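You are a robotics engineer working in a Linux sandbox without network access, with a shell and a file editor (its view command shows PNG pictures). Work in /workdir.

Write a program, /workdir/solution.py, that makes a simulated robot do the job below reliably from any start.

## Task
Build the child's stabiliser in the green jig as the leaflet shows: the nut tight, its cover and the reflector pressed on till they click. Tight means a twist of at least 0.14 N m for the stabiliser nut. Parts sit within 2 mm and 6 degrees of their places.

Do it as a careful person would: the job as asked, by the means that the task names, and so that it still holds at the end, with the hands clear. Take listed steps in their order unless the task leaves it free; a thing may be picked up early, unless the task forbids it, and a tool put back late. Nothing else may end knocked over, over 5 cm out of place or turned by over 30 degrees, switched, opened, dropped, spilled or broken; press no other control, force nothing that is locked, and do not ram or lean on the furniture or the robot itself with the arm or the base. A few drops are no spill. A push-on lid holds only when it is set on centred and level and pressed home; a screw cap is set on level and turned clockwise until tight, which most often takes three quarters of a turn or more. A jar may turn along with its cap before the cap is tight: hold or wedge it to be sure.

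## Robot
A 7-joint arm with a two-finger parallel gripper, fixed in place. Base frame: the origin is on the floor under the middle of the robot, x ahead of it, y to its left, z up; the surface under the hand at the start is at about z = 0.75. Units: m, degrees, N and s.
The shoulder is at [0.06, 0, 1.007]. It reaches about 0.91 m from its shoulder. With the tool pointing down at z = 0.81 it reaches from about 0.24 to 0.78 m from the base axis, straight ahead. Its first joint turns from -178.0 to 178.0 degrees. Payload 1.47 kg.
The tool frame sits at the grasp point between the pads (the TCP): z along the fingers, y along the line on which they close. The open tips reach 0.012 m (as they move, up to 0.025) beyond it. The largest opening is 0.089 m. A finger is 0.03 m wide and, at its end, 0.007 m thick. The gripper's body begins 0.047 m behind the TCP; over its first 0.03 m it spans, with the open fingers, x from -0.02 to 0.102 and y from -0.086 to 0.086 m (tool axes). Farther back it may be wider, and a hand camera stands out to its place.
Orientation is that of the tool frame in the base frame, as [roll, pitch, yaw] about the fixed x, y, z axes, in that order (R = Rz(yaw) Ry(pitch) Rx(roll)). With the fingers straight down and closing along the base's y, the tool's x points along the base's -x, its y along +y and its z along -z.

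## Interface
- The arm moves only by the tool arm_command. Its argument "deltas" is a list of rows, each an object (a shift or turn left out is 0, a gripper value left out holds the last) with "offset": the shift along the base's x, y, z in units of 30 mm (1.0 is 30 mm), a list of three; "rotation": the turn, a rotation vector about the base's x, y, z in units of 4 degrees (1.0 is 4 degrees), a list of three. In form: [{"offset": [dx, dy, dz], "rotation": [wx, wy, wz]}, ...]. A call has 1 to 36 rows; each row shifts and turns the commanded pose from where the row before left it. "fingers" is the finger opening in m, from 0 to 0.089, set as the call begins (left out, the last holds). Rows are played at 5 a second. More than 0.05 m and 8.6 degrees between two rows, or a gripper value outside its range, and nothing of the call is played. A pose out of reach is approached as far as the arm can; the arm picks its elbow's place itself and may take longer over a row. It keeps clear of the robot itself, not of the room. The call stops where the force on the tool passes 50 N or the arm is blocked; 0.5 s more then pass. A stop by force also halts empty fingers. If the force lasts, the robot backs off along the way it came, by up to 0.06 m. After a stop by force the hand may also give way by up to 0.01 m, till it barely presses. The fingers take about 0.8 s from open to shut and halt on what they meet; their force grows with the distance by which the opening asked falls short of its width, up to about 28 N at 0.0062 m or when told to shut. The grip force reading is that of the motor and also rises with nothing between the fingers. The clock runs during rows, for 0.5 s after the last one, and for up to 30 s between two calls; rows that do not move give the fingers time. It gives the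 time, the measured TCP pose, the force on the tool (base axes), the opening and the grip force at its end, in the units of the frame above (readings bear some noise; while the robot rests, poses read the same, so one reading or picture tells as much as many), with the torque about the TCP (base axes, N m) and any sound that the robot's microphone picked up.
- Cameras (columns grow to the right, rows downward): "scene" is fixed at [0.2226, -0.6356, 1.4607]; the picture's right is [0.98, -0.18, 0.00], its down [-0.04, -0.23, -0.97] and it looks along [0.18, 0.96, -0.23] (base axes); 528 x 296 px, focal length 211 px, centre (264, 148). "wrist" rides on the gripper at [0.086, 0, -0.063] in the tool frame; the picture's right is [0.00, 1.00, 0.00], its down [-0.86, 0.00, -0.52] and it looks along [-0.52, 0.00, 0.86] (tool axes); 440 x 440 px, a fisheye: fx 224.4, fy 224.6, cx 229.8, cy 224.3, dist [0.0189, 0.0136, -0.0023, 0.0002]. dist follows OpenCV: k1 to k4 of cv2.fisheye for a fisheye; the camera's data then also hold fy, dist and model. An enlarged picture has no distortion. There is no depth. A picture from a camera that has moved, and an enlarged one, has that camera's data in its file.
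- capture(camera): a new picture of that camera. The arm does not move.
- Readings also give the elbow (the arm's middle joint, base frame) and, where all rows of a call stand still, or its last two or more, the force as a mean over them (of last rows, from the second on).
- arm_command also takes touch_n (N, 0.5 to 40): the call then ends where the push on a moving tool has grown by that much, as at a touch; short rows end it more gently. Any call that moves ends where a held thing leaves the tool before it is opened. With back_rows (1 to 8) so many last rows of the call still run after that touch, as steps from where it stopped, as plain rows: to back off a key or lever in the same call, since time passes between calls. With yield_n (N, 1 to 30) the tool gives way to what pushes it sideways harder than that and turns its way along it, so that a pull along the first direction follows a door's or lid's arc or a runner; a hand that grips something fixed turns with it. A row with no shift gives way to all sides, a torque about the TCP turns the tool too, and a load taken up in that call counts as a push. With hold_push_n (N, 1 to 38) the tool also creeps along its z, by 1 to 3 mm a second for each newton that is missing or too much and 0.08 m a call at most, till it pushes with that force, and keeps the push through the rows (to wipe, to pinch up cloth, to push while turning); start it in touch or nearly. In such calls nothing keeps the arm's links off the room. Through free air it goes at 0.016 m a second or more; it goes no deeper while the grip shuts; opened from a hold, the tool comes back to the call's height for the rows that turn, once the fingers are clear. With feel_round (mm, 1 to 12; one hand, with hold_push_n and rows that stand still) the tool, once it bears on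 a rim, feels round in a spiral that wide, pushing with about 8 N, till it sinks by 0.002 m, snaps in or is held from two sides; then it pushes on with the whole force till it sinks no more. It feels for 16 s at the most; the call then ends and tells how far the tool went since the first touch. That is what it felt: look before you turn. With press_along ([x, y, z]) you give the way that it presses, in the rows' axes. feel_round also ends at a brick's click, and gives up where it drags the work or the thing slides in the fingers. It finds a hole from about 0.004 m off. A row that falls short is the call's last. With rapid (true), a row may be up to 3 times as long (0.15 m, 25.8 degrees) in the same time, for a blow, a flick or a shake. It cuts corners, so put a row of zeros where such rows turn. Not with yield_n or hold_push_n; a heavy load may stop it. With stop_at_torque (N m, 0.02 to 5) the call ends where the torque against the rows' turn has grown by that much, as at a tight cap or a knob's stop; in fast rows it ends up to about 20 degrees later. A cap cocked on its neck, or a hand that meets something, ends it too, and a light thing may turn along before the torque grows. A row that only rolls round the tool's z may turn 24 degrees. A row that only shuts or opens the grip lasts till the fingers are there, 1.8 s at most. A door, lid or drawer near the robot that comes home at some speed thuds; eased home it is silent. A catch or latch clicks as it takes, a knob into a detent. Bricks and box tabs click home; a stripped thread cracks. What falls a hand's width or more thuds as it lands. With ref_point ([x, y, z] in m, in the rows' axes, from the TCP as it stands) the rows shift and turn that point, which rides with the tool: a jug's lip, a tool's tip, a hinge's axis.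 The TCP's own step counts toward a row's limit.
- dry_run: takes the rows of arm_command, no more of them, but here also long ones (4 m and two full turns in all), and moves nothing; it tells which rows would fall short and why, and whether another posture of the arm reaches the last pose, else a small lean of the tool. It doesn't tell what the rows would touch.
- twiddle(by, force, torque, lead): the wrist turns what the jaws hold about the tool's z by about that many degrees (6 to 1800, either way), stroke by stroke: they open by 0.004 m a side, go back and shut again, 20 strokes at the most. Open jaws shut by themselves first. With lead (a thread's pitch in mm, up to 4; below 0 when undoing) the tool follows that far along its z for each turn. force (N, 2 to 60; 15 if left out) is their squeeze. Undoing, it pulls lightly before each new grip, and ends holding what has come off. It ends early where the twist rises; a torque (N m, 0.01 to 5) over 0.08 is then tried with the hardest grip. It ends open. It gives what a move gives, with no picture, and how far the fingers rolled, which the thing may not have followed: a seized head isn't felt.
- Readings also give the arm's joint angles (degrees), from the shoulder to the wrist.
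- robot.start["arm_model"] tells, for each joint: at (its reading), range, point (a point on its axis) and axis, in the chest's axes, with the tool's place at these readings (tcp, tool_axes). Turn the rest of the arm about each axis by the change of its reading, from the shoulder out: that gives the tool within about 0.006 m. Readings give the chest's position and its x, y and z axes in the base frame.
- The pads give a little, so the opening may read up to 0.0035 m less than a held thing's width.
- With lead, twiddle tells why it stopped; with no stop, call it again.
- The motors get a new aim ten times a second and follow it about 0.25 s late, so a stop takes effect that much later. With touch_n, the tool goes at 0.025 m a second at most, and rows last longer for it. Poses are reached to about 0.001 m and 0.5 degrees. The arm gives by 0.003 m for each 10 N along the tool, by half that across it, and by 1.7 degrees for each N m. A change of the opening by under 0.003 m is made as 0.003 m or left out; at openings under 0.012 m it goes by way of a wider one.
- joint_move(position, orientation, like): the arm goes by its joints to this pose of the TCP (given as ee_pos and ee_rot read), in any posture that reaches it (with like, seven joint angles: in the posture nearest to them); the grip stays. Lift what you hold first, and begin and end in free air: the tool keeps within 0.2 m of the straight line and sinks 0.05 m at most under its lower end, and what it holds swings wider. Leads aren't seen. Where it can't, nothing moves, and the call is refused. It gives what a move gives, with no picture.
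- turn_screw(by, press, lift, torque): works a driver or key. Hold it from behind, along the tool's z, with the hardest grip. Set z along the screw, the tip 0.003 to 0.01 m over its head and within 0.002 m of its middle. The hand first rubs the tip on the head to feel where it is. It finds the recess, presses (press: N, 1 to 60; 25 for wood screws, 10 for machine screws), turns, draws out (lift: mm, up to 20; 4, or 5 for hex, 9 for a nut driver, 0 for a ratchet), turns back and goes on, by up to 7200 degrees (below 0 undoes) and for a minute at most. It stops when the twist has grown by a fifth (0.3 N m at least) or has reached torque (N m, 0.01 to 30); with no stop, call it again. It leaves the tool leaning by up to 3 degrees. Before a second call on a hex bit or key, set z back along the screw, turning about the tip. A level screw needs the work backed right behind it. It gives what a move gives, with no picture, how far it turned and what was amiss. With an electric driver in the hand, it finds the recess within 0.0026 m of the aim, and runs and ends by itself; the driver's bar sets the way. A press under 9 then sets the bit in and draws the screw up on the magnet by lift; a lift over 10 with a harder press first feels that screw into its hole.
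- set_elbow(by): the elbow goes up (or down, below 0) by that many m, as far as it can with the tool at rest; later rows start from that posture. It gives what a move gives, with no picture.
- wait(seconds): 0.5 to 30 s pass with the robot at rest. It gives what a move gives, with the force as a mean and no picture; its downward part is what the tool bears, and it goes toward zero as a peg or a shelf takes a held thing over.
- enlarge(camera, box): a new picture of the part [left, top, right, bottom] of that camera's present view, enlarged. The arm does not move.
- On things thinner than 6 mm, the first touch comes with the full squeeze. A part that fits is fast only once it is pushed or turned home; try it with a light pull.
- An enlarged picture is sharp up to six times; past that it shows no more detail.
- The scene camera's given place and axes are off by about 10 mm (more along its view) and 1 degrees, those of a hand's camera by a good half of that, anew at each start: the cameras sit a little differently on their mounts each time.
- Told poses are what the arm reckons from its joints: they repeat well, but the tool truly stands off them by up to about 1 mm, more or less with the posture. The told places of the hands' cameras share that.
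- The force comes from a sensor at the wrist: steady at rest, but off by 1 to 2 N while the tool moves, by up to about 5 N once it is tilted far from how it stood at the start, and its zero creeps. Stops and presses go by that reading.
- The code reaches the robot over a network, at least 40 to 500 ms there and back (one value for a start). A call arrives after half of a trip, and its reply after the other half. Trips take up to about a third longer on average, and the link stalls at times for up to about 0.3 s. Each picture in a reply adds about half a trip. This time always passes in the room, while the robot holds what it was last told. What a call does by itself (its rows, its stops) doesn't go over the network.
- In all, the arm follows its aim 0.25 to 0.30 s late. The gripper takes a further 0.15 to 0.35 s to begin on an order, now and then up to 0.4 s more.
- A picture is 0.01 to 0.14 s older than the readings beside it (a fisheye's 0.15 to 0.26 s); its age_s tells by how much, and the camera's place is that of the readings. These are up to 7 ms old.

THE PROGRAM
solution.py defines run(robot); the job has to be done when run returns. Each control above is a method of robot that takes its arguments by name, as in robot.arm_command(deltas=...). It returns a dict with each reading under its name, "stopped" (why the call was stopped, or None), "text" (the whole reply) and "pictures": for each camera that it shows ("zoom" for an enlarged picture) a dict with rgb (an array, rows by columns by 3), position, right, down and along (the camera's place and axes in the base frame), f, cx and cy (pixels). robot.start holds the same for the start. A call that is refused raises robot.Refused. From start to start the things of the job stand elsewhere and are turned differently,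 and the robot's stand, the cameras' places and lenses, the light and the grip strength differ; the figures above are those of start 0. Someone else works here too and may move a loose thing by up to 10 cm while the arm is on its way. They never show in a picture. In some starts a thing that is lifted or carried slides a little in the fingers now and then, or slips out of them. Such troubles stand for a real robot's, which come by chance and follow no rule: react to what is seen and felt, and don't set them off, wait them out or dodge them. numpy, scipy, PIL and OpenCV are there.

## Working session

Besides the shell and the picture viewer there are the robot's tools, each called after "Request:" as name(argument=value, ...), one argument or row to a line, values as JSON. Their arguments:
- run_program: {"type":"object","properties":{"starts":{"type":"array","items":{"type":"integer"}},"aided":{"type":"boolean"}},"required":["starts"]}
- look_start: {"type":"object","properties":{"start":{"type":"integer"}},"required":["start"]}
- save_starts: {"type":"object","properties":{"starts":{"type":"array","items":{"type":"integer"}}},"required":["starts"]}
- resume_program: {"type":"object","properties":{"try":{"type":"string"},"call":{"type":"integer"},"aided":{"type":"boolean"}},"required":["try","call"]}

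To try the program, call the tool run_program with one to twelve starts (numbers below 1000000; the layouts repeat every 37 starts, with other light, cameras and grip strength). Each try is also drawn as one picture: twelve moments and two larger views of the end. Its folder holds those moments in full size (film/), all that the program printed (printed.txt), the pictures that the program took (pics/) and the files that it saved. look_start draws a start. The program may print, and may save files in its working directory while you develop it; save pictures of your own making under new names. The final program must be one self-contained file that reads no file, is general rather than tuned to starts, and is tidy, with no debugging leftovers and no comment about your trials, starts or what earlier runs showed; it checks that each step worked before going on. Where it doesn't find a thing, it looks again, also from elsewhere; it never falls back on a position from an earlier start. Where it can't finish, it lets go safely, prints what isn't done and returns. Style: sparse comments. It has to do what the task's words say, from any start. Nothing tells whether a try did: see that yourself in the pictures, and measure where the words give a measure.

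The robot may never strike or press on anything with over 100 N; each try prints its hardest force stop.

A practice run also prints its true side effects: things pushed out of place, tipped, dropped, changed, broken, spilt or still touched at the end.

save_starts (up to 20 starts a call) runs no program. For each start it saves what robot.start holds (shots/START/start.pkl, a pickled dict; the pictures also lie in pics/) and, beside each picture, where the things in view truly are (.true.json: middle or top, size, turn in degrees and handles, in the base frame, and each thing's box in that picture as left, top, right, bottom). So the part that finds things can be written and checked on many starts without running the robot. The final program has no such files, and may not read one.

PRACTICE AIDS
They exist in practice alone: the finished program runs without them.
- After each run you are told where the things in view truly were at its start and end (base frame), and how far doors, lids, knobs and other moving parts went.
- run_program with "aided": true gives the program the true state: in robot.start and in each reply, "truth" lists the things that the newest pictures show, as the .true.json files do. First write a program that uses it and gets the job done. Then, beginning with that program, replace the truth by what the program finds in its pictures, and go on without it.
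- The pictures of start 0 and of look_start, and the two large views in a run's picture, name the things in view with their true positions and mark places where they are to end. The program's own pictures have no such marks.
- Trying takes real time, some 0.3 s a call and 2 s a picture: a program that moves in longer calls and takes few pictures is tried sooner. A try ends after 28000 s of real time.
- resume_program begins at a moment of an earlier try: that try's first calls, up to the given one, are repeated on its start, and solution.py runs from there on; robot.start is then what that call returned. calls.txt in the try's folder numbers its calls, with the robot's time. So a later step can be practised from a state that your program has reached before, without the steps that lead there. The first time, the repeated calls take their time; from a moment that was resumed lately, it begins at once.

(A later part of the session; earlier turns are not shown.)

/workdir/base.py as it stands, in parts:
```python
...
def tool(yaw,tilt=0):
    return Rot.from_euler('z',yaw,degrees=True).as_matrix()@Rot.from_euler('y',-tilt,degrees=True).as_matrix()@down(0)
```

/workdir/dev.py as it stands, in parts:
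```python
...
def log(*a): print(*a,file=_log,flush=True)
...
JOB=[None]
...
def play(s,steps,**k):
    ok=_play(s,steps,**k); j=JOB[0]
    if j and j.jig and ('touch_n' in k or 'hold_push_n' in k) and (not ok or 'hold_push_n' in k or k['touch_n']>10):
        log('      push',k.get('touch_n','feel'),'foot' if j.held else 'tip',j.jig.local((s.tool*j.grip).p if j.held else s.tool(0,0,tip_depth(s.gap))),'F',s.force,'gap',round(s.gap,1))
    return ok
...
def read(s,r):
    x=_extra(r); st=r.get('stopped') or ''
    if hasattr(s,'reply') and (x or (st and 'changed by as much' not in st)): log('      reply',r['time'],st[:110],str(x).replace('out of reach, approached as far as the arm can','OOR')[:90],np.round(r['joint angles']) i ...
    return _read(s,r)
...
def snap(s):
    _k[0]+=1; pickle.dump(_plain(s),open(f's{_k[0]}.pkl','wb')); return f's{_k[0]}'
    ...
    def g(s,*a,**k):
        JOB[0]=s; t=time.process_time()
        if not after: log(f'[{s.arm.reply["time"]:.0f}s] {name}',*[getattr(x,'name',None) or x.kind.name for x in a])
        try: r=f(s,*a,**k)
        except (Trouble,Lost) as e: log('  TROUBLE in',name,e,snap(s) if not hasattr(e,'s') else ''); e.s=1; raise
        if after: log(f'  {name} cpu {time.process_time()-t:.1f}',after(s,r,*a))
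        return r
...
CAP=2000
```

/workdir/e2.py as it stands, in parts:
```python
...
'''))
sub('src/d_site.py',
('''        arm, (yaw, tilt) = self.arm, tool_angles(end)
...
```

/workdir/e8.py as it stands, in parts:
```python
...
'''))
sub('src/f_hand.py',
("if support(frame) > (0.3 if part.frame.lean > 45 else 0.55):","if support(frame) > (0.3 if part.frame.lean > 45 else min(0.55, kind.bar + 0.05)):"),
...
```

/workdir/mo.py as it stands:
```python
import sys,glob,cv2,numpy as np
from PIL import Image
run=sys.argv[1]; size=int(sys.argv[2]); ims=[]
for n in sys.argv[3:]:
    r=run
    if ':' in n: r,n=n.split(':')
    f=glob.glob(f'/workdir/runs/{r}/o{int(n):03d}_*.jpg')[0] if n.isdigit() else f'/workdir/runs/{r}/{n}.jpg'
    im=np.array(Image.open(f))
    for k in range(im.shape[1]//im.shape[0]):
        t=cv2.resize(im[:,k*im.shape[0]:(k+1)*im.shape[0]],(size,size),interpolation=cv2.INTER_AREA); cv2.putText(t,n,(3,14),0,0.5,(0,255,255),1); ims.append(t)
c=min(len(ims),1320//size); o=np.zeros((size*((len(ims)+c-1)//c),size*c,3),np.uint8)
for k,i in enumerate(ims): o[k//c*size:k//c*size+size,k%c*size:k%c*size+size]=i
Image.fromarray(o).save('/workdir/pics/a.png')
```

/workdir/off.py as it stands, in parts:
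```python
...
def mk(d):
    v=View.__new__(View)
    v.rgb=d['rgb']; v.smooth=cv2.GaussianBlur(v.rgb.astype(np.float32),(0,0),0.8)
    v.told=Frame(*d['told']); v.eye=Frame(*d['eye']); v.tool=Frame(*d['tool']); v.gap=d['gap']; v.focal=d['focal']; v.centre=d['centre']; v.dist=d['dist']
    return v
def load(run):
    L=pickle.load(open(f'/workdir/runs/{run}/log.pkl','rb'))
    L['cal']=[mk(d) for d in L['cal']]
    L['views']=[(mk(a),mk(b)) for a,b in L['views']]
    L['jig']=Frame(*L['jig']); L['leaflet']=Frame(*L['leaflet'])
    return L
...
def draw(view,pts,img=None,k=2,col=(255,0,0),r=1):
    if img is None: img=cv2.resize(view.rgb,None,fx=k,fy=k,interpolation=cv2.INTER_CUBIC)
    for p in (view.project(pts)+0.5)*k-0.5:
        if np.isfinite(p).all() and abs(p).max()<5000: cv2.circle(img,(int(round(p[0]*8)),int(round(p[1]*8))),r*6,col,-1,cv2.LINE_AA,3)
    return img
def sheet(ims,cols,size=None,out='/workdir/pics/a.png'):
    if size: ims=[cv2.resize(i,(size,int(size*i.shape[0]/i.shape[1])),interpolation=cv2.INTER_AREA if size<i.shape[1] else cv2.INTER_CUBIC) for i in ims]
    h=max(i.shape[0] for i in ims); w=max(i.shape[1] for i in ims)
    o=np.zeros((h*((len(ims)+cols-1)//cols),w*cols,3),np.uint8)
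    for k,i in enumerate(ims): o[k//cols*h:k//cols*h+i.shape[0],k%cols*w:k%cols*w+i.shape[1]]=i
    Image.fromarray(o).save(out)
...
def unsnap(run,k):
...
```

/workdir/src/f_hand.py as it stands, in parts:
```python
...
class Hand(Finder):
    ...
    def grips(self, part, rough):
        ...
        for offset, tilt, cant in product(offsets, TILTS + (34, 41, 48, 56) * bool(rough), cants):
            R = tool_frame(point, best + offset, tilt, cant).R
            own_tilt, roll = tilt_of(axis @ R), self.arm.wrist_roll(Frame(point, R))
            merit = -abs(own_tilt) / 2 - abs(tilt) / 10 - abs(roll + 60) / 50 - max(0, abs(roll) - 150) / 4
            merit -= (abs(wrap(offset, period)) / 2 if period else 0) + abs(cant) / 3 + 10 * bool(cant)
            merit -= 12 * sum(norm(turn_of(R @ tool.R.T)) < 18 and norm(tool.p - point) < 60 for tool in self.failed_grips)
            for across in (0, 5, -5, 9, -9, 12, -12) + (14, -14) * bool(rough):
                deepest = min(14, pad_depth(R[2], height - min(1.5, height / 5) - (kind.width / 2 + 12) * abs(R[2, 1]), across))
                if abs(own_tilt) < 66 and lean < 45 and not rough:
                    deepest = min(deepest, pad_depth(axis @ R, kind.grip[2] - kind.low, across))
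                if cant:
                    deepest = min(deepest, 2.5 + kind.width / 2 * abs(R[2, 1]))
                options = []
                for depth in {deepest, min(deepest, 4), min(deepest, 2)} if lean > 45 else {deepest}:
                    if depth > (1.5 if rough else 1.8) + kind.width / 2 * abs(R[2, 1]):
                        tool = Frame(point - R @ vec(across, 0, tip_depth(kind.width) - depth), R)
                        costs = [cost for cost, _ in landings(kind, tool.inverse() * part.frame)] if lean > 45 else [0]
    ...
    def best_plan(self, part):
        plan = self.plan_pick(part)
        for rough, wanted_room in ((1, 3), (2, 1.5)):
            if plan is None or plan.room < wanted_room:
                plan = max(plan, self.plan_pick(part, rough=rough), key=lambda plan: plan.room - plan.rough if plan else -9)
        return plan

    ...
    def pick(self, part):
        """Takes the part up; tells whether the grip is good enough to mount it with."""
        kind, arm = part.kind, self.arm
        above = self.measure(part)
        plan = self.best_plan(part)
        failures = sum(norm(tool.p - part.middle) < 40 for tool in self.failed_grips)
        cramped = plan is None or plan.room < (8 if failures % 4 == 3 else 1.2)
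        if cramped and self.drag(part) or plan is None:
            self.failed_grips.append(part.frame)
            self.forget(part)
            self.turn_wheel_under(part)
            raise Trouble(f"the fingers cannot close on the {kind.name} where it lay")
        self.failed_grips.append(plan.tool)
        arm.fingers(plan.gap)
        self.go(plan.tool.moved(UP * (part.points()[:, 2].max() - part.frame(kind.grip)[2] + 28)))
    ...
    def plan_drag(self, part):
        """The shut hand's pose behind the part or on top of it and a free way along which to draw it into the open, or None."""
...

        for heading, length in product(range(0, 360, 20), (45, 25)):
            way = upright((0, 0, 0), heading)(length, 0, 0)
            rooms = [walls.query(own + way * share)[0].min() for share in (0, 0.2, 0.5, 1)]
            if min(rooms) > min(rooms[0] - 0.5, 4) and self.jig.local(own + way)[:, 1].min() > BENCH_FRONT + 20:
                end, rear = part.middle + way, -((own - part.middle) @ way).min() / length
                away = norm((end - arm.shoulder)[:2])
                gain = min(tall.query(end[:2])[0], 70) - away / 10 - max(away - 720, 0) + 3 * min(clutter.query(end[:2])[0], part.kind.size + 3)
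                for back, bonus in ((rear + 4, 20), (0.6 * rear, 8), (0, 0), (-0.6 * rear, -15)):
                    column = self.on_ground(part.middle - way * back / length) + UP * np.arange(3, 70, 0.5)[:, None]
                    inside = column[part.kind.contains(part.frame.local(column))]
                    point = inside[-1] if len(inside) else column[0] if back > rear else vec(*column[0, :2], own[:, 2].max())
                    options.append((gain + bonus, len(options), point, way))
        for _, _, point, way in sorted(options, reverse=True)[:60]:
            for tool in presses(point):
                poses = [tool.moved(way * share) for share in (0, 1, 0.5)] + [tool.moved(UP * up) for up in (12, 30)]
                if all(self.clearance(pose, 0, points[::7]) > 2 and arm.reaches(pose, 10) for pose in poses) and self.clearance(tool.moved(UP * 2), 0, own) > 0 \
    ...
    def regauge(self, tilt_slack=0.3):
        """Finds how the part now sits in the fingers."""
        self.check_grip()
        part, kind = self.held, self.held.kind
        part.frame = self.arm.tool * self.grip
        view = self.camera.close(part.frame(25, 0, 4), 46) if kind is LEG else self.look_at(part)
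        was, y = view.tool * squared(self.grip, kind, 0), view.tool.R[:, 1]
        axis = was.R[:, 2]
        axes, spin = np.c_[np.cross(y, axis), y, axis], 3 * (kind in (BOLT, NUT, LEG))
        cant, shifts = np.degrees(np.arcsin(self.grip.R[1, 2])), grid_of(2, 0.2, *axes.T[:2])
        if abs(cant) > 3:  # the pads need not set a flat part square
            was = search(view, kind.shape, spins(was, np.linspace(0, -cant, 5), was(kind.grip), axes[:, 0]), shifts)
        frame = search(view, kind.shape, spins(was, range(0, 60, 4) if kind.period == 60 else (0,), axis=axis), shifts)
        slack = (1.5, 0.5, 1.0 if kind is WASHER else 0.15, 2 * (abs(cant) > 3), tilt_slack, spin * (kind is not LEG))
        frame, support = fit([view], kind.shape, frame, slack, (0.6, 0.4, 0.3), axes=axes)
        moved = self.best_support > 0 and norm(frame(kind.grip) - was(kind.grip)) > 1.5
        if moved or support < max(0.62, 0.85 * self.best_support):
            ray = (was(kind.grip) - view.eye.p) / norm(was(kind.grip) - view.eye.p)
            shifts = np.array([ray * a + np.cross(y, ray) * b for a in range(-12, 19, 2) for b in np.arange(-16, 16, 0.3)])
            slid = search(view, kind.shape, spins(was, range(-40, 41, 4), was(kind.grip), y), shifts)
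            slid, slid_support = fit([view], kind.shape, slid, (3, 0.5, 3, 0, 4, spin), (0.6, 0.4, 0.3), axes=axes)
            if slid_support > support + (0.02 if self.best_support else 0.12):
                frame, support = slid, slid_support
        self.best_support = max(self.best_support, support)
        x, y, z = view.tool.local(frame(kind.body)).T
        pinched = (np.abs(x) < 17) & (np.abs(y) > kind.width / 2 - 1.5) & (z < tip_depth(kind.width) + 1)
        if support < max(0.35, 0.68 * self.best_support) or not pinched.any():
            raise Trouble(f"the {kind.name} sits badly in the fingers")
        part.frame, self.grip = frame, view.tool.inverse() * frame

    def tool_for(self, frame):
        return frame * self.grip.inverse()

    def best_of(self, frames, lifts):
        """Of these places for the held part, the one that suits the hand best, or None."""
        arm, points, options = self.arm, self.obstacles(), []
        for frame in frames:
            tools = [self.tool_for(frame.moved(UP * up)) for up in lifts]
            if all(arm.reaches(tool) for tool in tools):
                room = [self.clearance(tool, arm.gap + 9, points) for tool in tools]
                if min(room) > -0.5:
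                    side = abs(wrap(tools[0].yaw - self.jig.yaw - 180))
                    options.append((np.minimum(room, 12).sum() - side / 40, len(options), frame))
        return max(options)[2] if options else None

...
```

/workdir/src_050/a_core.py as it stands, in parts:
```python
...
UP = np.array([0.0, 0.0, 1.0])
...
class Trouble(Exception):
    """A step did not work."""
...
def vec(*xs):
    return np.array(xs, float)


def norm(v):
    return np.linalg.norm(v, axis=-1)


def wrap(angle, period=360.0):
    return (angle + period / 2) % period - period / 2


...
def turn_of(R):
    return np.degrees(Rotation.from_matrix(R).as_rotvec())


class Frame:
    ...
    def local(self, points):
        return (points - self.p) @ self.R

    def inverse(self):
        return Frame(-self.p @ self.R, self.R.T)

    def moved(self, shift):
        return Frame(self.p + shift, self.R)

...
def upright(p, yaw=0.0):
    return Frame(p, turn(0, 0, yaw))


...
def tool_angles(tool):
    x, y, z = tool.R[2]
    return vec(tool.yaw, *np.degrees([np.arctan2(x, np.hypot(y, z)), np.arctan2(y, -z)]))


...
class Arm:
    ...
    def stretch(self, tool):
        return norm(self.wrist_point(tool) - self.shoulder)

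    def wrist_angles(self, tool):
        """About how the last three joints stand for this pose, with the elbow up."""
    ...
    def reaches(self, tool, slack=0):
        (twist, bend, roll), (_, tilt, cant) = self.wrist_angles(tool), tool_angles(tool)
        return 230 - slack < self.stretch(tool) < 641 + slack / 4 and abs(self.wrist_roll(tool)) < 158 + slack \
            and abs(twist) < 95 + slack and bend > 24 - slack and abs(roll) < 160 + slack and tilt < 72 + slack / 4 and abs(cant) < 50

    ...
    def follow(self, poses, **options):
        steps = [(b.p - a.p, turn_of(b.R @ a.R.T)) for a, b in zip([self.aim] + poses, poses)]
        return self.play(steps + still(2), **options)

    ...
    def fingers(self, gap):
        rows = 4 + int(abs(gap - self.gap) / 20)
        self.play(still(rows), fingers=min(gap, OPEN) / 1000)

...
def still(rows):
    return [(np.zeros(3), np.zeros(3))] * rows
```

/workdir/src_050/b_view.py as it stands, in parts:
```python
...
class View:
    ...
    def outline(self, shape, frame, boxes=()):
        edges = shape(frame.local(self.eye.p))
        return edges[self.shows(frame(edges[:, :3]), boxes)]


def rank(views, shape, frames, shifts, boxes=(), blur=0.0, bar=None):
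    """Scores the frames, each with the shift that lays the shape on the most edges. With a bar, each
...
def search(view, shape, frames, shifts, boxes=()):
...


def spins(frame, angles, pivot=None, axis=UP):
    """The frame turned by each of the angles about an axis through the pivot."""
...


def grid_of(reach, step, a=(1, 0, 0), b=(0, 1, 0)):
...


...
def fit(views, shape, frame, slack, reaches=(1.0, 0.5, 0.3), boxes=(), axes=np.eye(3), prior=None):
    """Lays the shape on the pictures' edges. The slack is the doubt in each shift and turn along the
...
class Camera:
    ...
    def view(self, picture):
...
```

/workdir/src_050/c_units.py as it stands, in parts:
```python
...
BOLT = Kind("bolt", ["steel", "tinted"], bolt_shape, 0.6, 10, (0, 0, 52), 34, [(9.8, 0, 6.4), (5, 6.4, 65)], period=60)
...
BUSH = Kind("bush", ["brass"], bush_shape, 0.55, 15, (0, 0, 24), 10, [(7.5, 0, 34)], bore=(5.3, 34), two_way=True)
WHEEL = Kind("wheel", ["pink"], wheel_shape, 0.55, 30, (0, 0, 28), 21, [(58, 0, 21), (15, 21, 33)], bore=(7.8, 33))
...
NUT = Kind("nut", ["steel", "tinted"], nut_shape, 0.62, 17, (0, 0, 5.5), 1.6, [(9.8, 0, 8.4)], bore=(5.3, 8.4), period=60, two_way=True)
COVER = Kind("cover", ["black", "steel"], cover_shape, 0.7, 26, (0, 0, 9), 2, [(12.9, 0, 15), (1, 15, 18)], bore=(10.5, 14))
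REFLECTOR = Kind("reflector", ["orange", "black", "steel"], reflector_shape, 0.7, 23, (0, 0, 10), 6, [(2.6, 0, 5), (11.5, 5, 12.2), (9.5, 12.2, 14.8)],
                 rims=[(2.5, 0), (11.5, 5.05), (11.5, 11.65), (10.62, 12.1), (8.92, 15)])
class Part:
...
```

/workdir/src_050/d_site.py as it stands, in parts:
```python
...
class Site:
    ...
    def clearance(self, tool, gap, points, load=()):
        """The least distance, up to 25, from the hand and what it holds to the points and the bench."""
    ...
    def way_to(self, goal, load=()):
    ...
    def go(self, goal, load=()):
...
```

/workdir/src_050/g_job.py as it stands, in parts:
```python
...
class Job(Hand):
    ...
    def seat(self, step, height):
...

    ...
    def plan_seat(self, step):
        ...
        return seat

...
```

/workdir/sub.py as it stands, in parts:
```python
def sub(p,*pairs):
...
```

```bash
cd /workdir && python3 mo.py 051_start30 330 9 10 11 28 29 30 31 >/dev/null; grep -n "o0\(09\|10\|11\|29\|30\|31\) " runs/051_start30/log.txt | cut -c1-120; cat > t60.py <<'P'
from off import *
s0=unsnap('051_start35',2)
for kind in (WHEEL,BOLT,BUSH,NUT,COVER,REFLECTOR):
  for d in (820,850,870,890,905,920,940):
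    s=s0; s.held=None; s.failed_grips=[]; s.loose=[]
    p=upright(s.arm.shoulder*(1,1,0)+UP*s.level,84)(d,0,0); part=Part(kind,upright(p,0)); s.loose=[part]; t=time.time()
    plan=s.best_plan(part)
    dr=s.plan_drag(part) if plan is None or plan.rough else None
    print(kind.name,d,plan and (np.round(tool_angles(plan.tool)),plan.gap,round(plan.room,1),plan.rough,plan.tool.local(part.frame(kind.grip)).round()),dr and (np.round(tool_angles(dr[0])),dr[1].round()),round(time.time()-t),flush=True)
P
python3 t60.py
```

```text
18:     o009 regauge bolt 0.99 [-195.8  206.5    0.1] lean 0 moved [-0.  -0.1 -0.1]
21:     o010 regauge bolt 0.83 [-0.6  0.  32. ] lean 1 moved [ 0.2 -0.4  0.2]
22:     o011 regauge bolt 0.57 [-31.8 -13.7  22.3] lean 31 moved [ 0.4  0.3 -0.1]
66:     o029 regauge bolt 0.75 [-120.2  -73.9    1.3] lean 0 moved [-0.2 -0.3  0.1]
69:     o030 regauge bolt 0.21 [ 3.3 -2.3 32.4] lean 0 moved [ 0.1 -0.5  0. ]
70:     o031 regauge bolt 0.41 [16.   2.2 28.8] lean 24 moved [ 1.  -0.2 -1.1]
wheel 820 (array([100.,  30.,   0.]), 44, 8, 0, array([-9., -0., 20.])) None 0
wheel 850 (array([100.,  38.,   0.]), 44, 8, 0, array([-9.,  0., 20.])) None 0
wheel 870 (array([60., 52.,  0.]), 44, 8, 0, array([-9.,  0., 21.])) None 0
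wheel 890 (array([100.,  52.,   0.]), 88, 8, 1, array([ 9., 27., 12.])) (array([105.,  45.,   0.]), array([ -8., -44.,   0.])) 3
wheel 905 None (array([105.,  52.,   0.]), array([ -8., -44.,   0.])) 4
wheel 920 None None 8
wheel 940 None None 6
bolt 820 (array([110.,  30.,   0.]), 24, 8, 0, array([-0., -0., 13.])) None 0
bolt 850 (array([100.,  38.,   0.]), 24, 8, 0, array([-0., -0., 14.])) None 0
bolt 870 (array([110.,  52.,   0.]), 24, 8, 0, array([ 0.,  0., 15.])) None 0
bolt 890 (array([110.,  60.,   0.]), 78, 8, 0, array([-0., 27., 15.])) None 0
bolt 905 None None 7
bolt 920 None None 6
bolt 940 None None 6
bush 820 (array([110.,  30.,   0.]), 29, 8, 0, array([-0., -0., 17.])) None 0
bush 850 (array([100.,  38.,   0.]), 29, 8, 0, array([ 0., -0., 19.])) None 0
bush 870 (array([110.,  60.,   0.]), 29, 8, 0, array([-5., -0., 14.])) None 0
bush 890 (array([110.,  60.,   0.]), 65, 8, 0, array([-0., 18., 23.])) None 0
bush 905 None None 7
bush 920 None None 6
bush 940 None None 6
nut 820 (array([90., 30.,  0.]), 31, 8, 0, array([-12.,  -0.,  22.])) None 0
nut 850 (array([90., 38.,  0.]), 49, 8, 0, array([-12.,  -9.,  22.])) None 0
nut 870 (array([110.,  60.,   0.]), 31, 8, 0, array([-12.,   0.,  22.])) None 0
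nut 890 (array([100.,  60.,   0.]), 78, 8, 1, array([-12.,  27.,  21.])) None 6
nut 905 None None 5
nut 920 None None 5
nut 940 None None 5
cover 820 (array([100.,  30.,   0.]), 40, 8, 0, array([-9.,  0., 20.])) None 0
cover 850 (array([110.,  45.,   0.]), 40, 8, 0, array([-9., -0., 21.])) None 0
cover 870 (array([110.,  60.,   0.]), 40, 8, 0, array([-9.,  0., 21.])) None 0
cover 890 (array([105.,  60.,   0.]), 87, 8, 1, array([-9., 27., 20.])) (array([ 75.,  52., -20.]), array([ -4., -25.,   0.])) 5
cover 905 None None 5
cover 920 None None 5
cover 940 None None 6
reflector 820 (array([100.,  30.,   0.]), 37, 8, 0, array([-12.,  -0.,  22.])) None 0
reflector 850 (array([110.,  45.,   0.]), 37, 8, 0, array([-12.,   0.,  22.])) None 0
reflector 870 (array([110.,  60.,   0.]), 37, 8, 0, array([-12.,   0.,  22.])) None 0
reflector 890 (array([105.,  60.,   0.]), 84, 8, 1, array([-9., 27., 18.])) None 7
reflector 905 None None 7
reflector 920 None None 7
reflector 940 None None 7
```

View /workdir/pics/a.png

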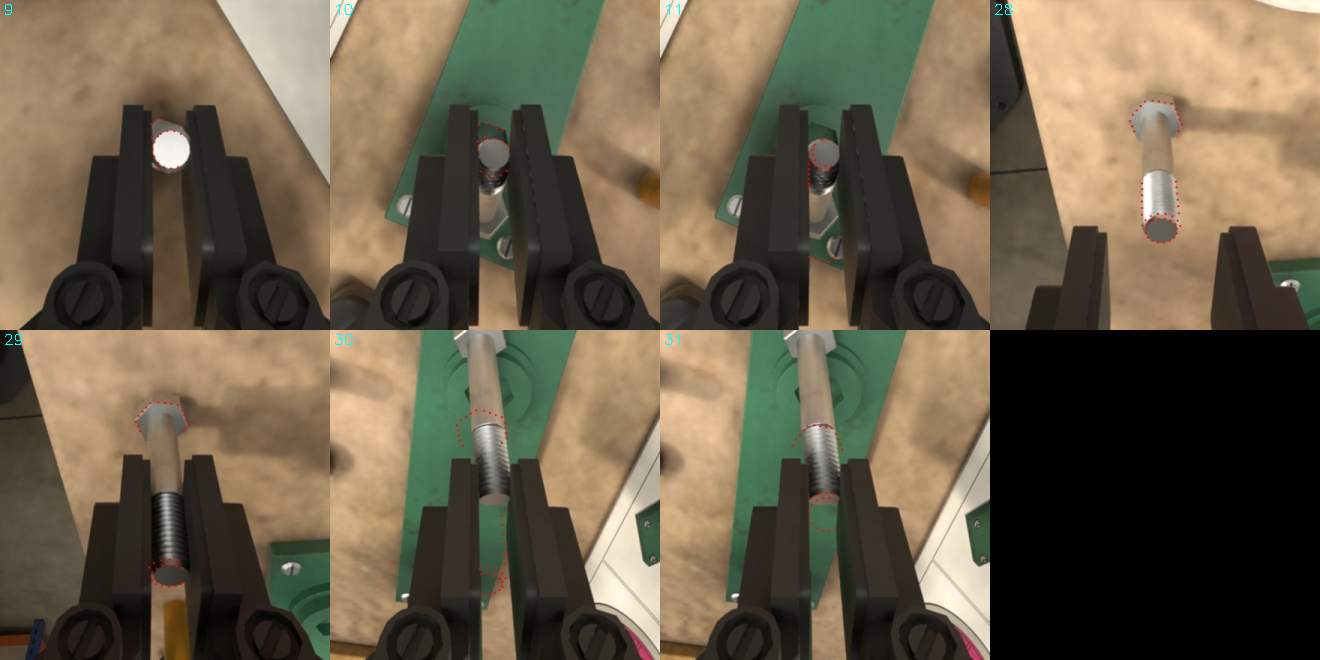

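```bash
cd /workdir && sed -n 45,75p runs/051_start30/calls.txt | tr '\n' ';'; echo; cat > t61.py <<'P'
from off import *
s=unsnap('051_start30',1); arm=s.arm
d,_,F=pickle.load(open('runs/051_start30/v009.pkl','rb')); v9=mk(d)
d,_,F10=pickle.load(open('runs/051_start30/v010.pkl','rb')); v10=mk(d)
print(tool_angles(v9.tool),tool_angles(v10.tool),tool_angles(arm.tool))
arm.tool=v9.tool.moved(UP*20)
w=s.way_to(v10.tool,s.load())
for p in [v9.tool]+w: print(s.jig.local(p.p).round(),tool_angles(p).round(),arm.wrist_angles(p).round(),round(arm.stretch(p)))
P
python3 t61.py
```

```text
45 110.1 s arm_command;46 110.2 s enlarge;47 113.3 s arm_command;48 113.4 s enlarge;49 117.1 s arm_command;50 117.2 s enlarge;51 121.5 s arm_command;52 123.9 s arm_command;53 124.0 s enlarge;54 127.2 s arm_command;55 128.9 s arm_command;56 130.8 s arm_command;57 130.9 s enlarge;58 133.1 s arm_command;59 137.8 s arm_command;60 140.2 s arm_command;61 142.7 s arm_command;62 144.1 s arm_command;63 144.3 s enlarge;64 149.2 s arm_command;65 151.7 s arm_command;66 154.2 s arm_command;67 155.6 s arm_command;68 156.7 s wait;69 159.9 s arm_command;70 161.6 s arm_command;71 162.6 s arm_command;72 164.5 s arm_command;73 165.6 s wait;74 167.7 s arm_command;75 171.4 s arm_command;
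[16.47 44.73  0.28] [-24.45  45.09   0.3 ] [148.   44.4  -0.2]
[-205.  192.   62.] [16. 45.  0.] [-55.  50.  96.] 624
[-205.  192.   82.] [16. 45.  0.] [-54.  51.  94.] 623
[-205.  173.   82.] [16. 45.  0.] [-56.  49.  99.] 607
[-205.  154.   82.] [16. 45.  0.] [-58.  48. 103.] 592
[-205.  134.   82.] [16. 45.  0.] [-60.  48. 107.] 576
[-205.  115.   82.] [16. 45.  0.] [-62.  47. 110.] 561
[-205.   96.   82.] [16. 45.  0.] [-63.  47. 114.] 546
[-205.   77.   82.] [16. 45.  0.] [-65.  47. 117.] 531
[-205.   67.   93.] [16. 45.  0.] [-64.  47. 117.] 524
[-205.   58.  103.] [16. 45.  0.] [-64.  48. 117.] 517
[-205.   38.  103.] [16. 45.  0.] [-64.  48. 119.] 502
[-205.   19.  110.] [16. 45.  0.] [-64.  48. 121.] 489
[-205.   -0.  110.] [16. 45.  0.] [-65.  49. 123.] 475
[-186.   -1.  110.] [12. 45.  0.] [-63.  51. 124.] 473
[-167.   -1.  103.] [ 8. 45.  0.] [-62.  52. 127.] 471
[-148.   -2.  103.] [ 4. 45.  0.] [-60.  54. 128.] 469
[-129.   -2.   96.] [ 0. 45.  0.] [-59.  55. 130.] 468
[-110.   -3.   96.] [-4. 45.  0.] [-57.  57. 131.] 468
[-91.  -3.  96.] [-8. 45.  0.] [-56.  58. 132.] 468
[-72.  -4.  96.] [-12.  45.   0.] [-54.  60. 133.] 468
[-54.  -4.  96.] [-16.  45.   0.] [-53.  62. 133.] 469
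[-35.  -5.  96.] [-20.  45.   0.] [-51.  63. 134.] 470
[-16.  -5.  96.] [-24.  45.   0.] [-50.  64. 135.] 472
[-16.  -5.  94.] [-24.  45.   0.] [-50.  64. 135.] 472
```

```bash
cd /workdir && python3 - <<'P'
from sub import sub
sub('src/f_hand.py',
("if abs(own_tilt) < 66 and lean < 45 and not rough:","if abs(own_tilt) < 66 and lean < 45 and (not rough or kind is WHEEL):"),
("cramped = plan is None or plan.room < (8 if failures % 4 == 3 else 1.2)","cramped = plan is None or plan.room < (8 if failures % 4 == 3 else 1.2) or plan.rough and kind is WHEEL"),
("(0, 0), (-0.6 * rear, -15)):","(0, 0), (-0.6 * rear, -15), (-0.88 * rear, -35)):"),
("""                    side = abs(wrap(tools[0].yaw - self.jig.yaw - 180))
                    options.append((np.minimum(room, 12).sum() - side / 40, len(options), frame))""",
"""                    side = abs(wrap(tools[0].yaw - self.jig.yaw - 180))
                    swing = abs(wrap(tools[0].yaw - arm.tool.yaw)) * (norm((frame.p - (arm.tool * self.grip).p)[:2]) < 25)
                    options.append((np.minimum(room, 12).sum() - side / 40 - swing / 10, len(options), frame))"""))
sub('src/d_site.py',
("""            return (arm.reaches(pose, 16) or min(norm((pose.p - end.p)[:2]) for end in ends) < 30) \\
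                and self.clearance(pose, arm.gap, points, load) > min(14, *need)""",
"""            return (arm.reaches(pose, 16) or any(norm((pose.p - end.p)[:2]) < 30 and abs(wrap(pose.yaw - end.yaw)) < 30 for end in ends)) \\
                and self.clearance(pose, arm.gap, points, load) > min(14, *need)"""))
P
cat > t62.py <<'P'
from off import *
def V(run,n):
    d,P,F=pickle.load(open(f'runs/{run}/v{n:03d}.pkl','rb')); return mk(d),Frame(*P),Frame(*F)
def case(run,k,kind,a,b,best):
    s=unsnap(run,k); v0,_,F0=V(run,a); v,_,_=V(run,b)
    s.grip=v0.tool.inverse()*F0; s.held=Part(kind,F0); s.arm.tool=v.tool; s.arm.gap=kind.width; s.best_support=best
    s.camera.close=lambda *a:v; was=v.tool*s.grip; t=time.time()
    try: s.regauge(); msg='ok'
    except Trouble as e: msg=str(e)
    F=s.held.frame; print(run,b,msg,'moved',(F(kind.grip)-was(kind.grip)).round(1),'lean',round(F.lean),'sup',round(fit([v],kind.shape,F,(.01,)*6,(0.3,))[1],2),round(time.time()-t,1))
    return draw(v,F(v.outline(kind.shape,F)[:,:3]),k=1)
if __name__=='__main__':
    sheet([case('051_start30',1,BOLT,9,10,0.99),case('051_start30',3,BOLT,29,30,0.75)],2,440)
P
python3 t62.py; grep -l "sits badly" runs/0[3-5]*/log.txt | while read f; do echo $f; grep -B6 "TROUBLE in regauge.*sits badly" $f | grep "regauge" | grep -v cpu| sed 's/  */ /g' | cut -c1-110; done
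```

```text
051_start30 10 ok moved [-1.2  1.5 -0. ] lean 1 sup 0.83 0.5
051_start30 30 the bolt sits badly in the fingers moved [0. 0. 0.] lean 0 sup 0.1 0.6
runs/032_start11/log.txt
 o010 regauge bolt 0.61 [-24.4 -48. 0.4] lean 0 moved [ 0. -0.6 0. ]
 o011 regauge bolt 0.53 [-22.4 -49.2 -4.9] lean 5 moved [ 0.6 -0.1 0.5]
 o012 regauge bolt 0.29 [-0.8 -0.1 32.6] lean 1 moved [-0.5 0.4 0. ]
 o013 regauge bolt 0.30 [17.2 -2.6 18.6] lean 23 moved [ 0.4 0. -0.1]
 TROUBLE in regauge the bolt sits badly in the fingers s2
runs/039_start19/log.txt
 o061 regauge nut 0.00 [ 71.1 -49.7 0.7] lean 0 moved [0. 0. 0.]
 o062 regauge nut 0.09 [ 74. -56.5 15.7] lean 40 moved [-0.3 0. -0.4]
 TROUBLE in regauge the nut sits badly in the fingers s1
runs/040_start19/log.txt
 o061 regauge nut 0.00 [ 68.9 -52.6 -0.3] lean 0 moved [0. 0. 0.]
 o062 regauge nut 0.00 [ 73.6 -57.8 12.4] lean 40 moved [0. 0. 0.]
 TROUBLE in regauge the nut sits badly in the fingers s1
runs/045_start25/log.txt
 o069 regauge nut 0.33 [ 77.7 -49.5 0.1] lean 0 moved [ 0.2 0.1 -0. ]
 o070 regauge nut 0.24 [ 85.3 -63.4 -12.3] lean 40 moved [ 0.4 -0.3 -0.2]
 TROUBLE in regauge the nut sits badly in the fingers s1
runs/051_start30/log.txt
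 o029 regauge bolt 0.75 [-120.2 -73.9 1.3] lean 0 moved [-0.2 -0.3 0.1]
 o030 regauge bolt 0.21 [ 3.3 -2.3 32.4] lean 0 moved [ 0.1 -0.5 0. ]
 o031 regauge bolt 0.41 [16. 2.2 28.8] lean 24 moved [ 1. -0.2 -1.1]
 TROUBLE in regauge the bolt sits badly in the fingers s3
```

```bash
cd /workdir && python3 - <<'P'
from sub import sub
sub('src/f_hand.py',
("""            shifts = np.array([ray * a + np.cross(y, ray) * b for a in range(-12, 19, 2) for b in np.arange(-16, 16, 0.3)])
            slid = search(view, kind.shape, spins(was, range(-40, 41, 4), was(kind.grip), y), shifts)
            slid, slid_support = fit([view], kind.shape, slid, (3, 0.5, 3, 0, 4, spin), (0.6, 0.4, 0.3), axes=axes)
""","""            shifts = np.array([ray * a + np.cross(y, ray) * b for a in range(-12, 27, 2) for b in np.arange(-20, 20, 0.3)])
            slid = search(view, kind.shape, spins(was, range(-40, 41, 4), was(kind.grip), y), shifts)
            slid = search(view, kind.shape, spins(slid, range(-8, 9), slid(kind.body[-1] * UP), axes[:, 0]) if kind is BOLT else [slid], grid_of(0.6, 0.2, *axes.T[:2]))
            slid, slid_support = fit([view], kind.shape, slid, (3, 0.5, 3, 0, 4, spin), (0.6, 0.4, 0.3), axes=axes)
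"""))
P
python3 t62.py
```

```text
051_start30 10 ok moved [-1.2  1.5 -0. ] lean 1 sup 0.83 0.8
051_start30 30 the bolt sits badly in the fingers moved [0. 0. 0.] lean 0 sup 0.1 0.8
```

View /workdir/pics/a.png

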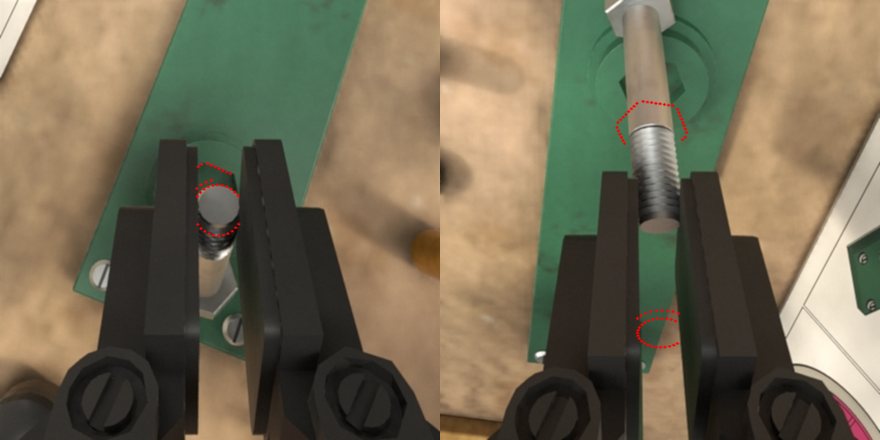

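```bash
cd /workdir && cat > t63.py <<'P'
from t62 import *
ims=[]
for run,k,kind,a,b in (('051_start30',1,BOLT,9,10),('051_start30',3,BOLT,29,30),('032_start11',2,BOLT,10,12)):
    v0,_,F0=V(run,a); view,_,_=V(run,b); was=view.tool*(v0.tool.inverse()*F0); y=view.tool.R[:,1]; axis=was.R[:,2]; axes=np.c_[np.cross(y,axis),y,axis]
    ray=(was(kind.grip)-view.eye.p)/norm(was(kind.grip)-view.eye.p)
    for shape,bar in ((kind.shape,None),(kind.outline,0.3)):
        t=time.time()
        shifts=np.array([ray*a+np.cross(y,ray)*b for a in range(-12,31,2) for b in np.arange(-20,20,0.4)])
        fr=[f for g in spins(was,range(-40,41,4),was(kind.grip),y) for f in spins(g,(0,-4,4),g(kind.grip),axes[:,0])]
        slid=rank([view],shape,fr,shifts,bar=bar,blur=0.4 if bar else 0)[0]
        slid=search(view,shape,spins(slid,range(0,60,4),axis=slid.R[:,2]),grid_of(0.6,0.2,*axes.T[:2]))
        F,sup=fit([view],shape,slid,(3,1,3,3,4,3),(0.6,0.4,0.3),axes=axes)
        print(run,b,round(sup,2),(F(kind.grip)-was(kind.grip)).round(1),round(F.lean),round(time.time()-t,1),'outline support at old',round(fit([view],kind.outline,was,(1.5,.5,.15,0,.3,3),(0.6,0.4,0.3),axes=axes)[1],2))
        ims.append(draw(view,F(view.outline(shape,F)[:,:3]),k=1))
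sheet(ims,6,220)
P
python3 t63.py
```

```text
051_start30 10 0.61 [ -7.6   2.7 -14.7] 32 1.3 outline support at old 0.24
051_start30 10 0.62 [-18.8   7.  -25.3] 31 1.3 outline support at old 0.24
051_start30 30 0.6 [ -4.1   3.1 -19.8] 26 1.5 outline support at old 0.21
051_start30 30 0.87 [ -7.3   4.9 -18.7] 22 1.8 outline support at old 0.21
032_start11 12 0.55 [-8.1  9.7 -3.4] 22 1.4 outline support at old 0.13
032_start11 12 0.46 [  2.   -4.1 -20.2] 31 1.6 outline support at old 0.13
```

View /workdir/pics/a.png

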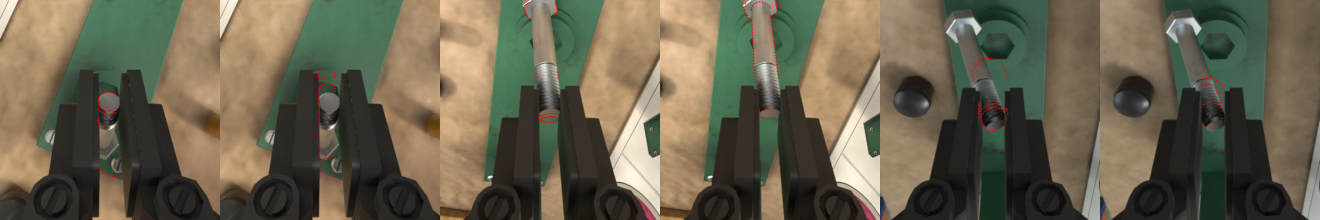

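```bash
cd /workdir && python3 - <<'P'
from sub import sub
sub('src/f_hand.py',
("for a in range(-12, 27, 2) for b in np.arange(-20, 20, 0.3)])","for a in range(-12, 19, 2) for b in np.arange(-16, 16, 0.3)])"),
("""            slid = search(view, kind.shape, spins(slid, range(-8, 9), slid(kind.body[-1] * UP), axes[:, 0]) if kind is BOLT else [slid], grid_of(0.6, 0.2, *axes.T[:2]))
""",""))
P
cat > t64.py <<'P'
from t62 import *
import re
for f in sorted(glob.glob('runs/05[01]*/o*_bolt_regauge_*.jpg')+glob.glob('runs/04[45]*/o*_bolt_regauge_*.jpg')+glob.glob('runs/039*/o*_bolt_regauge_*.jpg')):
    run=f.split('/')[1]; n=int(f.split('/o')[1][:3]); v,_,F=V(run,n)
    print(run[-7:],n,f[-6:-4],round(fit([v],BOLT.outline,F,(.2,.2,.2,0,.2,1),(0.4,))[1],2),round(tool_angles(v.tool)[1]),end=' | ')
P
python3 t64.py; sed -i 's/for kind in (WHEEL,BOLT,BUSH,NUT,COVER,REFLECTOR)/for kind in (WHEEL,)/; s/(820,850,870,890,905,920,940)/(880,890,905,920,935,950)/' t60.py; python3 t60.py
```

```text
start11 5 55 0.31 0 | start11 6 64 0.5 0 | start11 7 77 0.61 0 | start11 8 83 0.62 0 | start12 10 71 0.49 0 | start12 57 84 0.52 0 | start12 58 21 0.24 0 | start12 59 92 0.66 0 | start12 60 93 0.72 0 | start14 15 87 0.49 0 | start14 16 85 0.62 0 | start14 17 90 0.73 0 | start15 5 83 0.54 10 | start15 6 83 0.62 10 | start15 7 89 0.65 10 | start17 5 84 0.51 0 | start17 6 91 0.65 0 | start17 7 95 0.65 0 | start19 5 72 0.59 0 | start19 6 76 0.75 0 | start19 7 79 0.76 0 | start20 5 92 0.52 0 | start20 6 91 0.63 0 | start20 7 90 0.7 0 | start21 10 87 0.62 0 | start21 11 98 0.75 0 | start21 12 93 0.7 0 | start22 10 89 0.44 0 | start22 11 93 0.61 0 | start22 12 92 0.56 0 | start23 10 75 0.53 0 | start23 11 72 0.7 0 | start23 12 80 0.65 0 | start24 5 56 0.41 0 | start24 6 61 0.46 0 | start24 7 94 0.71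 0 | start24 8 95 0.79 0 | start25 10 92 0.69 10 | start25 11 88 0.7 10 | start25 12 82 0.63 10 | start25 13 85 0.61 10 | start22 12 73 0.39 0 | start22 13 82 0.63 0 | start22 14 82 0.61 -1 | start23 63 77 0.5 0 | start23 64 80 0.67 0 | start23 65 76 0.59 0 | start24 7 59 0.37 0 | start24 8 61 0.38 0 | start24 9 95 0.72 0 | start24 10 96 0.72 1 | start25 12 87 0.65 10 | start25 13 78 0.54 10 | start25 14 80 0.66 10 | start23 19 63 0.46 0 | start23 20 70 0.68 0 | start23 21 75 0.72 1 | start26 7 63 0.64 0 | start26 8 91 0.71 0 | start26 9 95 0.74 0 | start27 9 80 0.48 0 | start27 10 87 0.47 0 | start27 11 87 0.56 -1 | start28 7 79 0.58 0 | start28 8 84 0.67 0 | start28 9 86 0.63 0 | start29 9 95 0.46 0 | start29 10 83 0.54 0 | start29 11 84 0.55 0 | start30 9 99 0.6 45 | start30 10 82 0.57 45 | start30 11 57 0.58 45 | start30 29 75 0.54 0 | start30 30 20 0.28 0 | start30 31 40 0.25 0 | start30 36 67 0.37 0 | start30 37 69 0.36 -1 | start30 38 65 0.43 -1 | start31 7 83 0.61 0 | start31 8 94 0.69 0 | start31 9 93 0.72 0 | start32 15 69 0.37 0 | start32 16 61 0.51 0 | start32 17 69 0.41 0 | start32 18 78 0.47 1 | start33 9 94 0.62 0 | start33 10 87 0.63 0 | start33 11 93 0.63 0 | start34 12 82 0.61 0 | start34 13 83 0.74 0 | start34 14 83 0.72 0 | start35 7 89 0.43 0 | start35 8 94 0.72 0 | start35 9 94 0.73 0 | start36 11 85 0.46 0 | start36 12 79 0.57 0 | start36 13 87 0.49 0 | wheel 880 (array([110.,  60.,   0.]), 62, 8, 0, array([-9.,  9., 21.])) None 0
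wheel 890 (array([70., 60.,  0.]), 37, 8, 1, array([-9.,  0., 21.])) (array([105.,  45.,   0.]), array([ -8., -44.,   0.])) 3
wheel 905 None (array([105.,  52.,   0.]), array([ -8., -44.,   0.])) 4
wheel 920 None (array([105.,  52.,   0.]), array([ -8., -44.,   0.])) 7
wheel 935 None None 8
wheel 950 None None 8
```

```bash
cd /workdir && cat resume_t.py mk.sh; head -5 runs/051_start30/calls.txt; cat sub.py
```

```text
def _un(x):
    if isinstance(x,list): return [_un(v) for v in x]
    if isinstance(x,tuple) and x and isinstance(x[0],str):
        if x[0]=='K': return globals()[x[1].upper()]
        if x[0]=='S': return [s for s in STEPS if s.name==x[1]][0]
        if x[0]=='D': return {_un(a):_un(b) for a,b in x[1]}
        if x[0]=='O':
            o=object.__new__(globals()[x[1]]); vars(o).update({k:_un(v) for k,v in x[2].items()}); return o
    return x
def run(robot):
    job=_un(pickle.loads(bytes.fromhex(SNAP))); job.camera.arm=job.arm; job.arm.robot=robot; JOB[0]=job
    en=robot.enlarge
    def enlarge(**k):
        r=en(**k); TRUTH[0]=r.get('truth') or []; return r
    robot.enlarge=enlarge
    job.arm.rest(); job.arm.aim=job.arm.tool
    try:
        first=True
        for _ in range(NSTEPS):
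            if not job.todo: break
            if not first: job.placed,job.clicks,job.vain_searches=None,job.arm.clicks,0
            first=False
            job.persist(job.mount,job.todo[0].name,NATT); job.todo.pop(0)
        print('ok')
    except Lost as e: print('lost',e)
    job.stand_clear()
#!/bin/bash
cd /workdir; cat src/[a-g]_*.py dev.py "$@" > solution.py; python3 -m pyflakes solution.py 2>/dev/null | grep -v redefinition | head
python3 -c "import ast;ast.parse(open('/workdir/solution.py').read())"
1 1.8 s arm_command
2 5.2 s joint_move
3 6.3 s wait
4 6.4 s capture
5 8.7 s joint_move
def sub(p,*pairs):
    s=open(p).read()
    for a,b in pairs:
        assert s.count(a)==1,(p,a,s.count(a))
        s=s.replace(a,b)
    open(p,'w').write(s)
```

```bash
cd /workdir && cat >> dev.py <<'P'
_persist=Job.persist
def persist(s,action,name,attempts):
    if s.jig: JOB[0]=s; s.arm.rest(); log(f'STEP {name} t={s.arm.reply["time"]:.1f} {snap(s)}')
    return _persist(s,action,name,attempts)
Job.persist=persist
P
cat > rs2.sh <<'P'
#!/bin/bash
# rs2.sh RUN "step name" nsteps natt "DROPS literal": resumes at the start of a step with forced drops
cd /workdir; python3 - "$@" <<'Q'
import sys,re
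run,step,n,a,drops=sys.argv[1:6]
l=[l for l in open(f'runs/{run}/log.txt') if l.startswith(f'STEP {step} ')][0]; t=float(l.split('t=')[1].split()[0]); k=l.split()[-1]
b=open(f'runs/{run}/{k}.pkl','rb').read()
open('resume.py','w').write(f"\nSNAP='{b.hex()}'\nNSTEPS={n};NATT={a};DROPS={drops};CAP=9000\n"+open('resume_t.py').read()+open('chaos2.py').read())
print([c for c in open(f'runs/{run}/calls.txt').read().split('\n') if c and abs(float(c.split()[1])-t)<0.7])
Q
./mk.sh resume.py
P
chmod +x rs2.sh; cat > chaos2.py <<'P'

_ins=Job.insert
def insert(s,step):
    d=next((d for d in DROPS if d[0]==step.name),None)
    if d:
        DROPS.remove(d); arm=s.arm
        goal=s.tool_for(s.plan_seat(step).moved(UP*(step.entry-step.stop+15))); way=s.way_to(goal,s.load())
        if isinstance(d[1],tuple):
            goal=goal.moved(s.jig.R@vec(*d[1],0)); s.go(goal,s.load()); rest=[]
        else:
            far=[norm(((p*s.grip).p-s.seat(step,0).p)[:2]) for p in way]; k=next(i for i,f in enumerate(far) if f<d[1])
            if k>2: arm.follow(way[:k-2])
            rest=way[max(k-2,0):k+1]
        a=arm.aim; log('  CHAOS drop',step.name,s.jig.local(((rest[-1] if rest else a)*s.grip).p).round())
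        arm.play([(q.p-p.p,turn_of(q.R@p.R.T)) for p,q in zip([a]+rest,rest)]+still(3),fingers=(arm.gap+7)/1000)
        arm.fingers(0); raise Trouble("chaos")
    return _ins(s,step)
Job.insert=insert
P
./mk.sh
```

```text
(no output)
```

Request:
run_program(
  starts=[35,63,70],
)

```text
start 35: the program ran to its end; ended at 878 s after 333 calls; force stops 0; side effects: none; picture: runs/052_start35/film.png
truly, at the start (base frame, m): stabiliser axle bolt middle [0.341, 0.533, 0.782], turned 112.0 degrees; stabiliser washer middle [0.522, 0.383, 0.771], turned -49.0 degrees; brass wheel bush middle [0.464, 0.542, 0.767], turned 124.0 degrees; pink stabiliser wheel middle [0.24, 0.8, 0.766], turned 102.0 degrees; stabiliser washer middle [0.551, 0.35, 0.771], turned -49.0 degrees; white stabiliser leg middle [0.637, 0.361, 0.79], turned -43.0 degrees; stabiliser washer middle [0.581, 0.316, 0.771], turned -49.0 degrees; stabiliser nut middle [0.253, 0.58, 0.754], turned 131.0 degrees; black nut cover middle [0.417, 0.435, 0.759], turned -65.0 degrees; round orange reflector middle [0.796, 0.449, 0.757], turned -5.0 degrees; washer peg board middle [0.551, 0.35, 0.762], turned -49.0 degrees; leg rest middle [0.633, 0.365, 0.778], turned -43.0 degrees; stabiliser leaflet middle [0.556, 0.641, 0.883], turned -45.0 degrees; reflector rest middle [0.707, 0.396, 0.756], turned -45.0 degrees
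truly, at the end (base frame, m): pink stabiliser wheel middle [0.389, 0.559, 0.788], turned 131.0 degrees; stabiliser washer middle [0.389, 0.559, 0.807], turned -12.0 degrees; white stabiliser leg middle [0.443, 0.504, 0.828], turned -45.0 degrees; stabiliser washer middle [0.389, 0.559, 0.813], turned -10.0 degrees; black nut cover middle [0.389, 0.559, 0.824], turned -119.0 degrees; round orange reflector middle [0.419, 0.528, 0.814], turned 80.0 degrees; stabiliser leaflet middle [0.556, 0.641, 0.883], turned -45.0 degrees; washer peg board middle [0.551, 0.35, 0.762], turned -49.0 degrees; leg rest middle [0.633, 0.365, 0.778], turned -43.0 degrees; reflector rest middle [0.707, 0.396, 0.756], turned -45.0 degrees; hand brush middle [0.813, 0.318, 0.789], turned 50.0 degrees
wheel: the move ended early
The stabiliser is built.

start 63: the program ran to its end; ended at 818 s after 300 calls; force stops 0; side effects: none; picture: runs/052_start63/film.png
truly, at the start (base frame, m): stabiliser axle bolt middle [0.416, 0.289, 0.782], turned -111.0 degrees; stabiliser washer middle [0.581, 0.177, 0.771], turned -55.0 degrees; brass wheel bush middle [0.503, 0.367, 0.767], turned -71.0 degrees; pink stabiliser wheel middle [0.236, 0.626, 0.766], turned 40.0 degrees; stabiliser washer middle [0.607, 0.14, 0.771], turned -55.0 degrees; white stabiliser leg middle [0.643, 0.205, 0.79], turned -45.0 degrees; stabiliser washer middle [0.633, 0.103, 0.771], turned -55.0 degrees; stabiliser nut middle [0.427, 0.654, 0.754], turned -3.0 degrees; black nut cover middle [0.264, 0.521, 0.759], turned 51.0 degrees; round orange reflector middle [0.468, 0.217, 0.757], turned 2.0 degrees; stabiliser leaflet middle [0.592, 0.464, 0.883], turned -45.0 degrees
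truly, at the end (base frame, m): pink stabiliser wheel middle [0.424, 0.381, 0.788], turned 42.0 degrees; stabiliser washer middle [0.424, 0.382, 0.807], turned -13.0 degrees; white stabiliser leg middle [0.478, 0.328, 0.828], turned -45.0 degrees; stabiliser washer middle [0.425, 0.382, 0.813], turned 9.0 degrees; black nut cover middle [0.424, 0.382, 0.824], turned 59.0 degrees; round orange reflector middle [0.454, 0.352, 0.814], turned 126.0 degrees; washer peg board middle [0.607, 0.14, 0.762], turned -55.0 degrees; stabiliser leaflet middle [0.592, 0.464, 0.883], turned -45.0 degrees; leg rest middle [0.639, 0.209, 0.778], turned -45.0 degrees; reflector rest middle [0.743, 0.219, 0.756], turned -45.0 degrees
The stabiliser is built.

start 70: the program ran to its end; ended at 875 s after 317 calls; force stops 0; side effects: none; picture: runs/052_start70/film.png
truly, at the start (base frame, m): stabiliser axle bolt middle [0.249, 0.507, 0.782], turned 24.0 degrees; stabiliser washer middle [0.495, 0.24, 0.771], turned -45.0 degrees; brass wheel bush middle [0.179, 0.509, 0.767], turned -19.0 degrees; pink stabiliser wheel middle [0.254, 0.726, 0.766], turned 44.0 degrees; stabiliser washer middle [0.527, 0.208, 0.771], turned -45.0 degrees; white stabiliser leg middle [0.6, 0.225, 0.79], turned -45.0 degrees; stabiliser washer middle [0.559, 0.177, 0.771], turned -45.0 degrees; stabiliser nut middle [0.349, 0.337, 0.754], turned -162.0 degrees; black nut cover middle [0.402, 0.313, 0.759], turned 38.0 degrees; round orange reflector middle [0.515, 0.313, 0.757], turned 118.0 degrees; stabiliser leaflet middle [0.519, 0.505, 0.883], turned -45.0 degrees; washer peg board middle [0.527, 0.208, 0.762], turned -45.0 degrees; leg rest middle [0.596, 0.229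, 0.778], turned -45.0 degrees
truly, at the end (base frame, m): pink stabiliser wheel middle [0.354, 0.453, 0.788], turned 107.0 degrees; stabiliser washer middle [0.353, 0.452, 0.807], turned -11.0 degrees; white stabiliser leg middle [0.408, 0.399, 0.828], turned -45.0 degrees; stabiliser washer middle [0.354, 0.452, 0.813], turned -1.0 degrees; black nut cover middle [0.354, 0.452, 0.824], turned -95.0 degrees; round orange reflector middle [0.384, 0.423, 0.814], turned 143.0 degrees; stabiliser leaflet middle [0.519, 0.505, 0.883], turned -45.0 degrees; washer peg board middle [0.527, 0.208, 0.762], turned -45.0 degrees; leg rest middle [0.596, 0.229, 0.778], turned -45.0 degrees; reflector rest middle [0.672, 0.29, 0.756], turned -45.0 degrees; hand brush middle [0.778, 0.212, 0.789], turned 50.0 degrees
wheel: the wheel is not in the fingers
The stabiliser is built.
```

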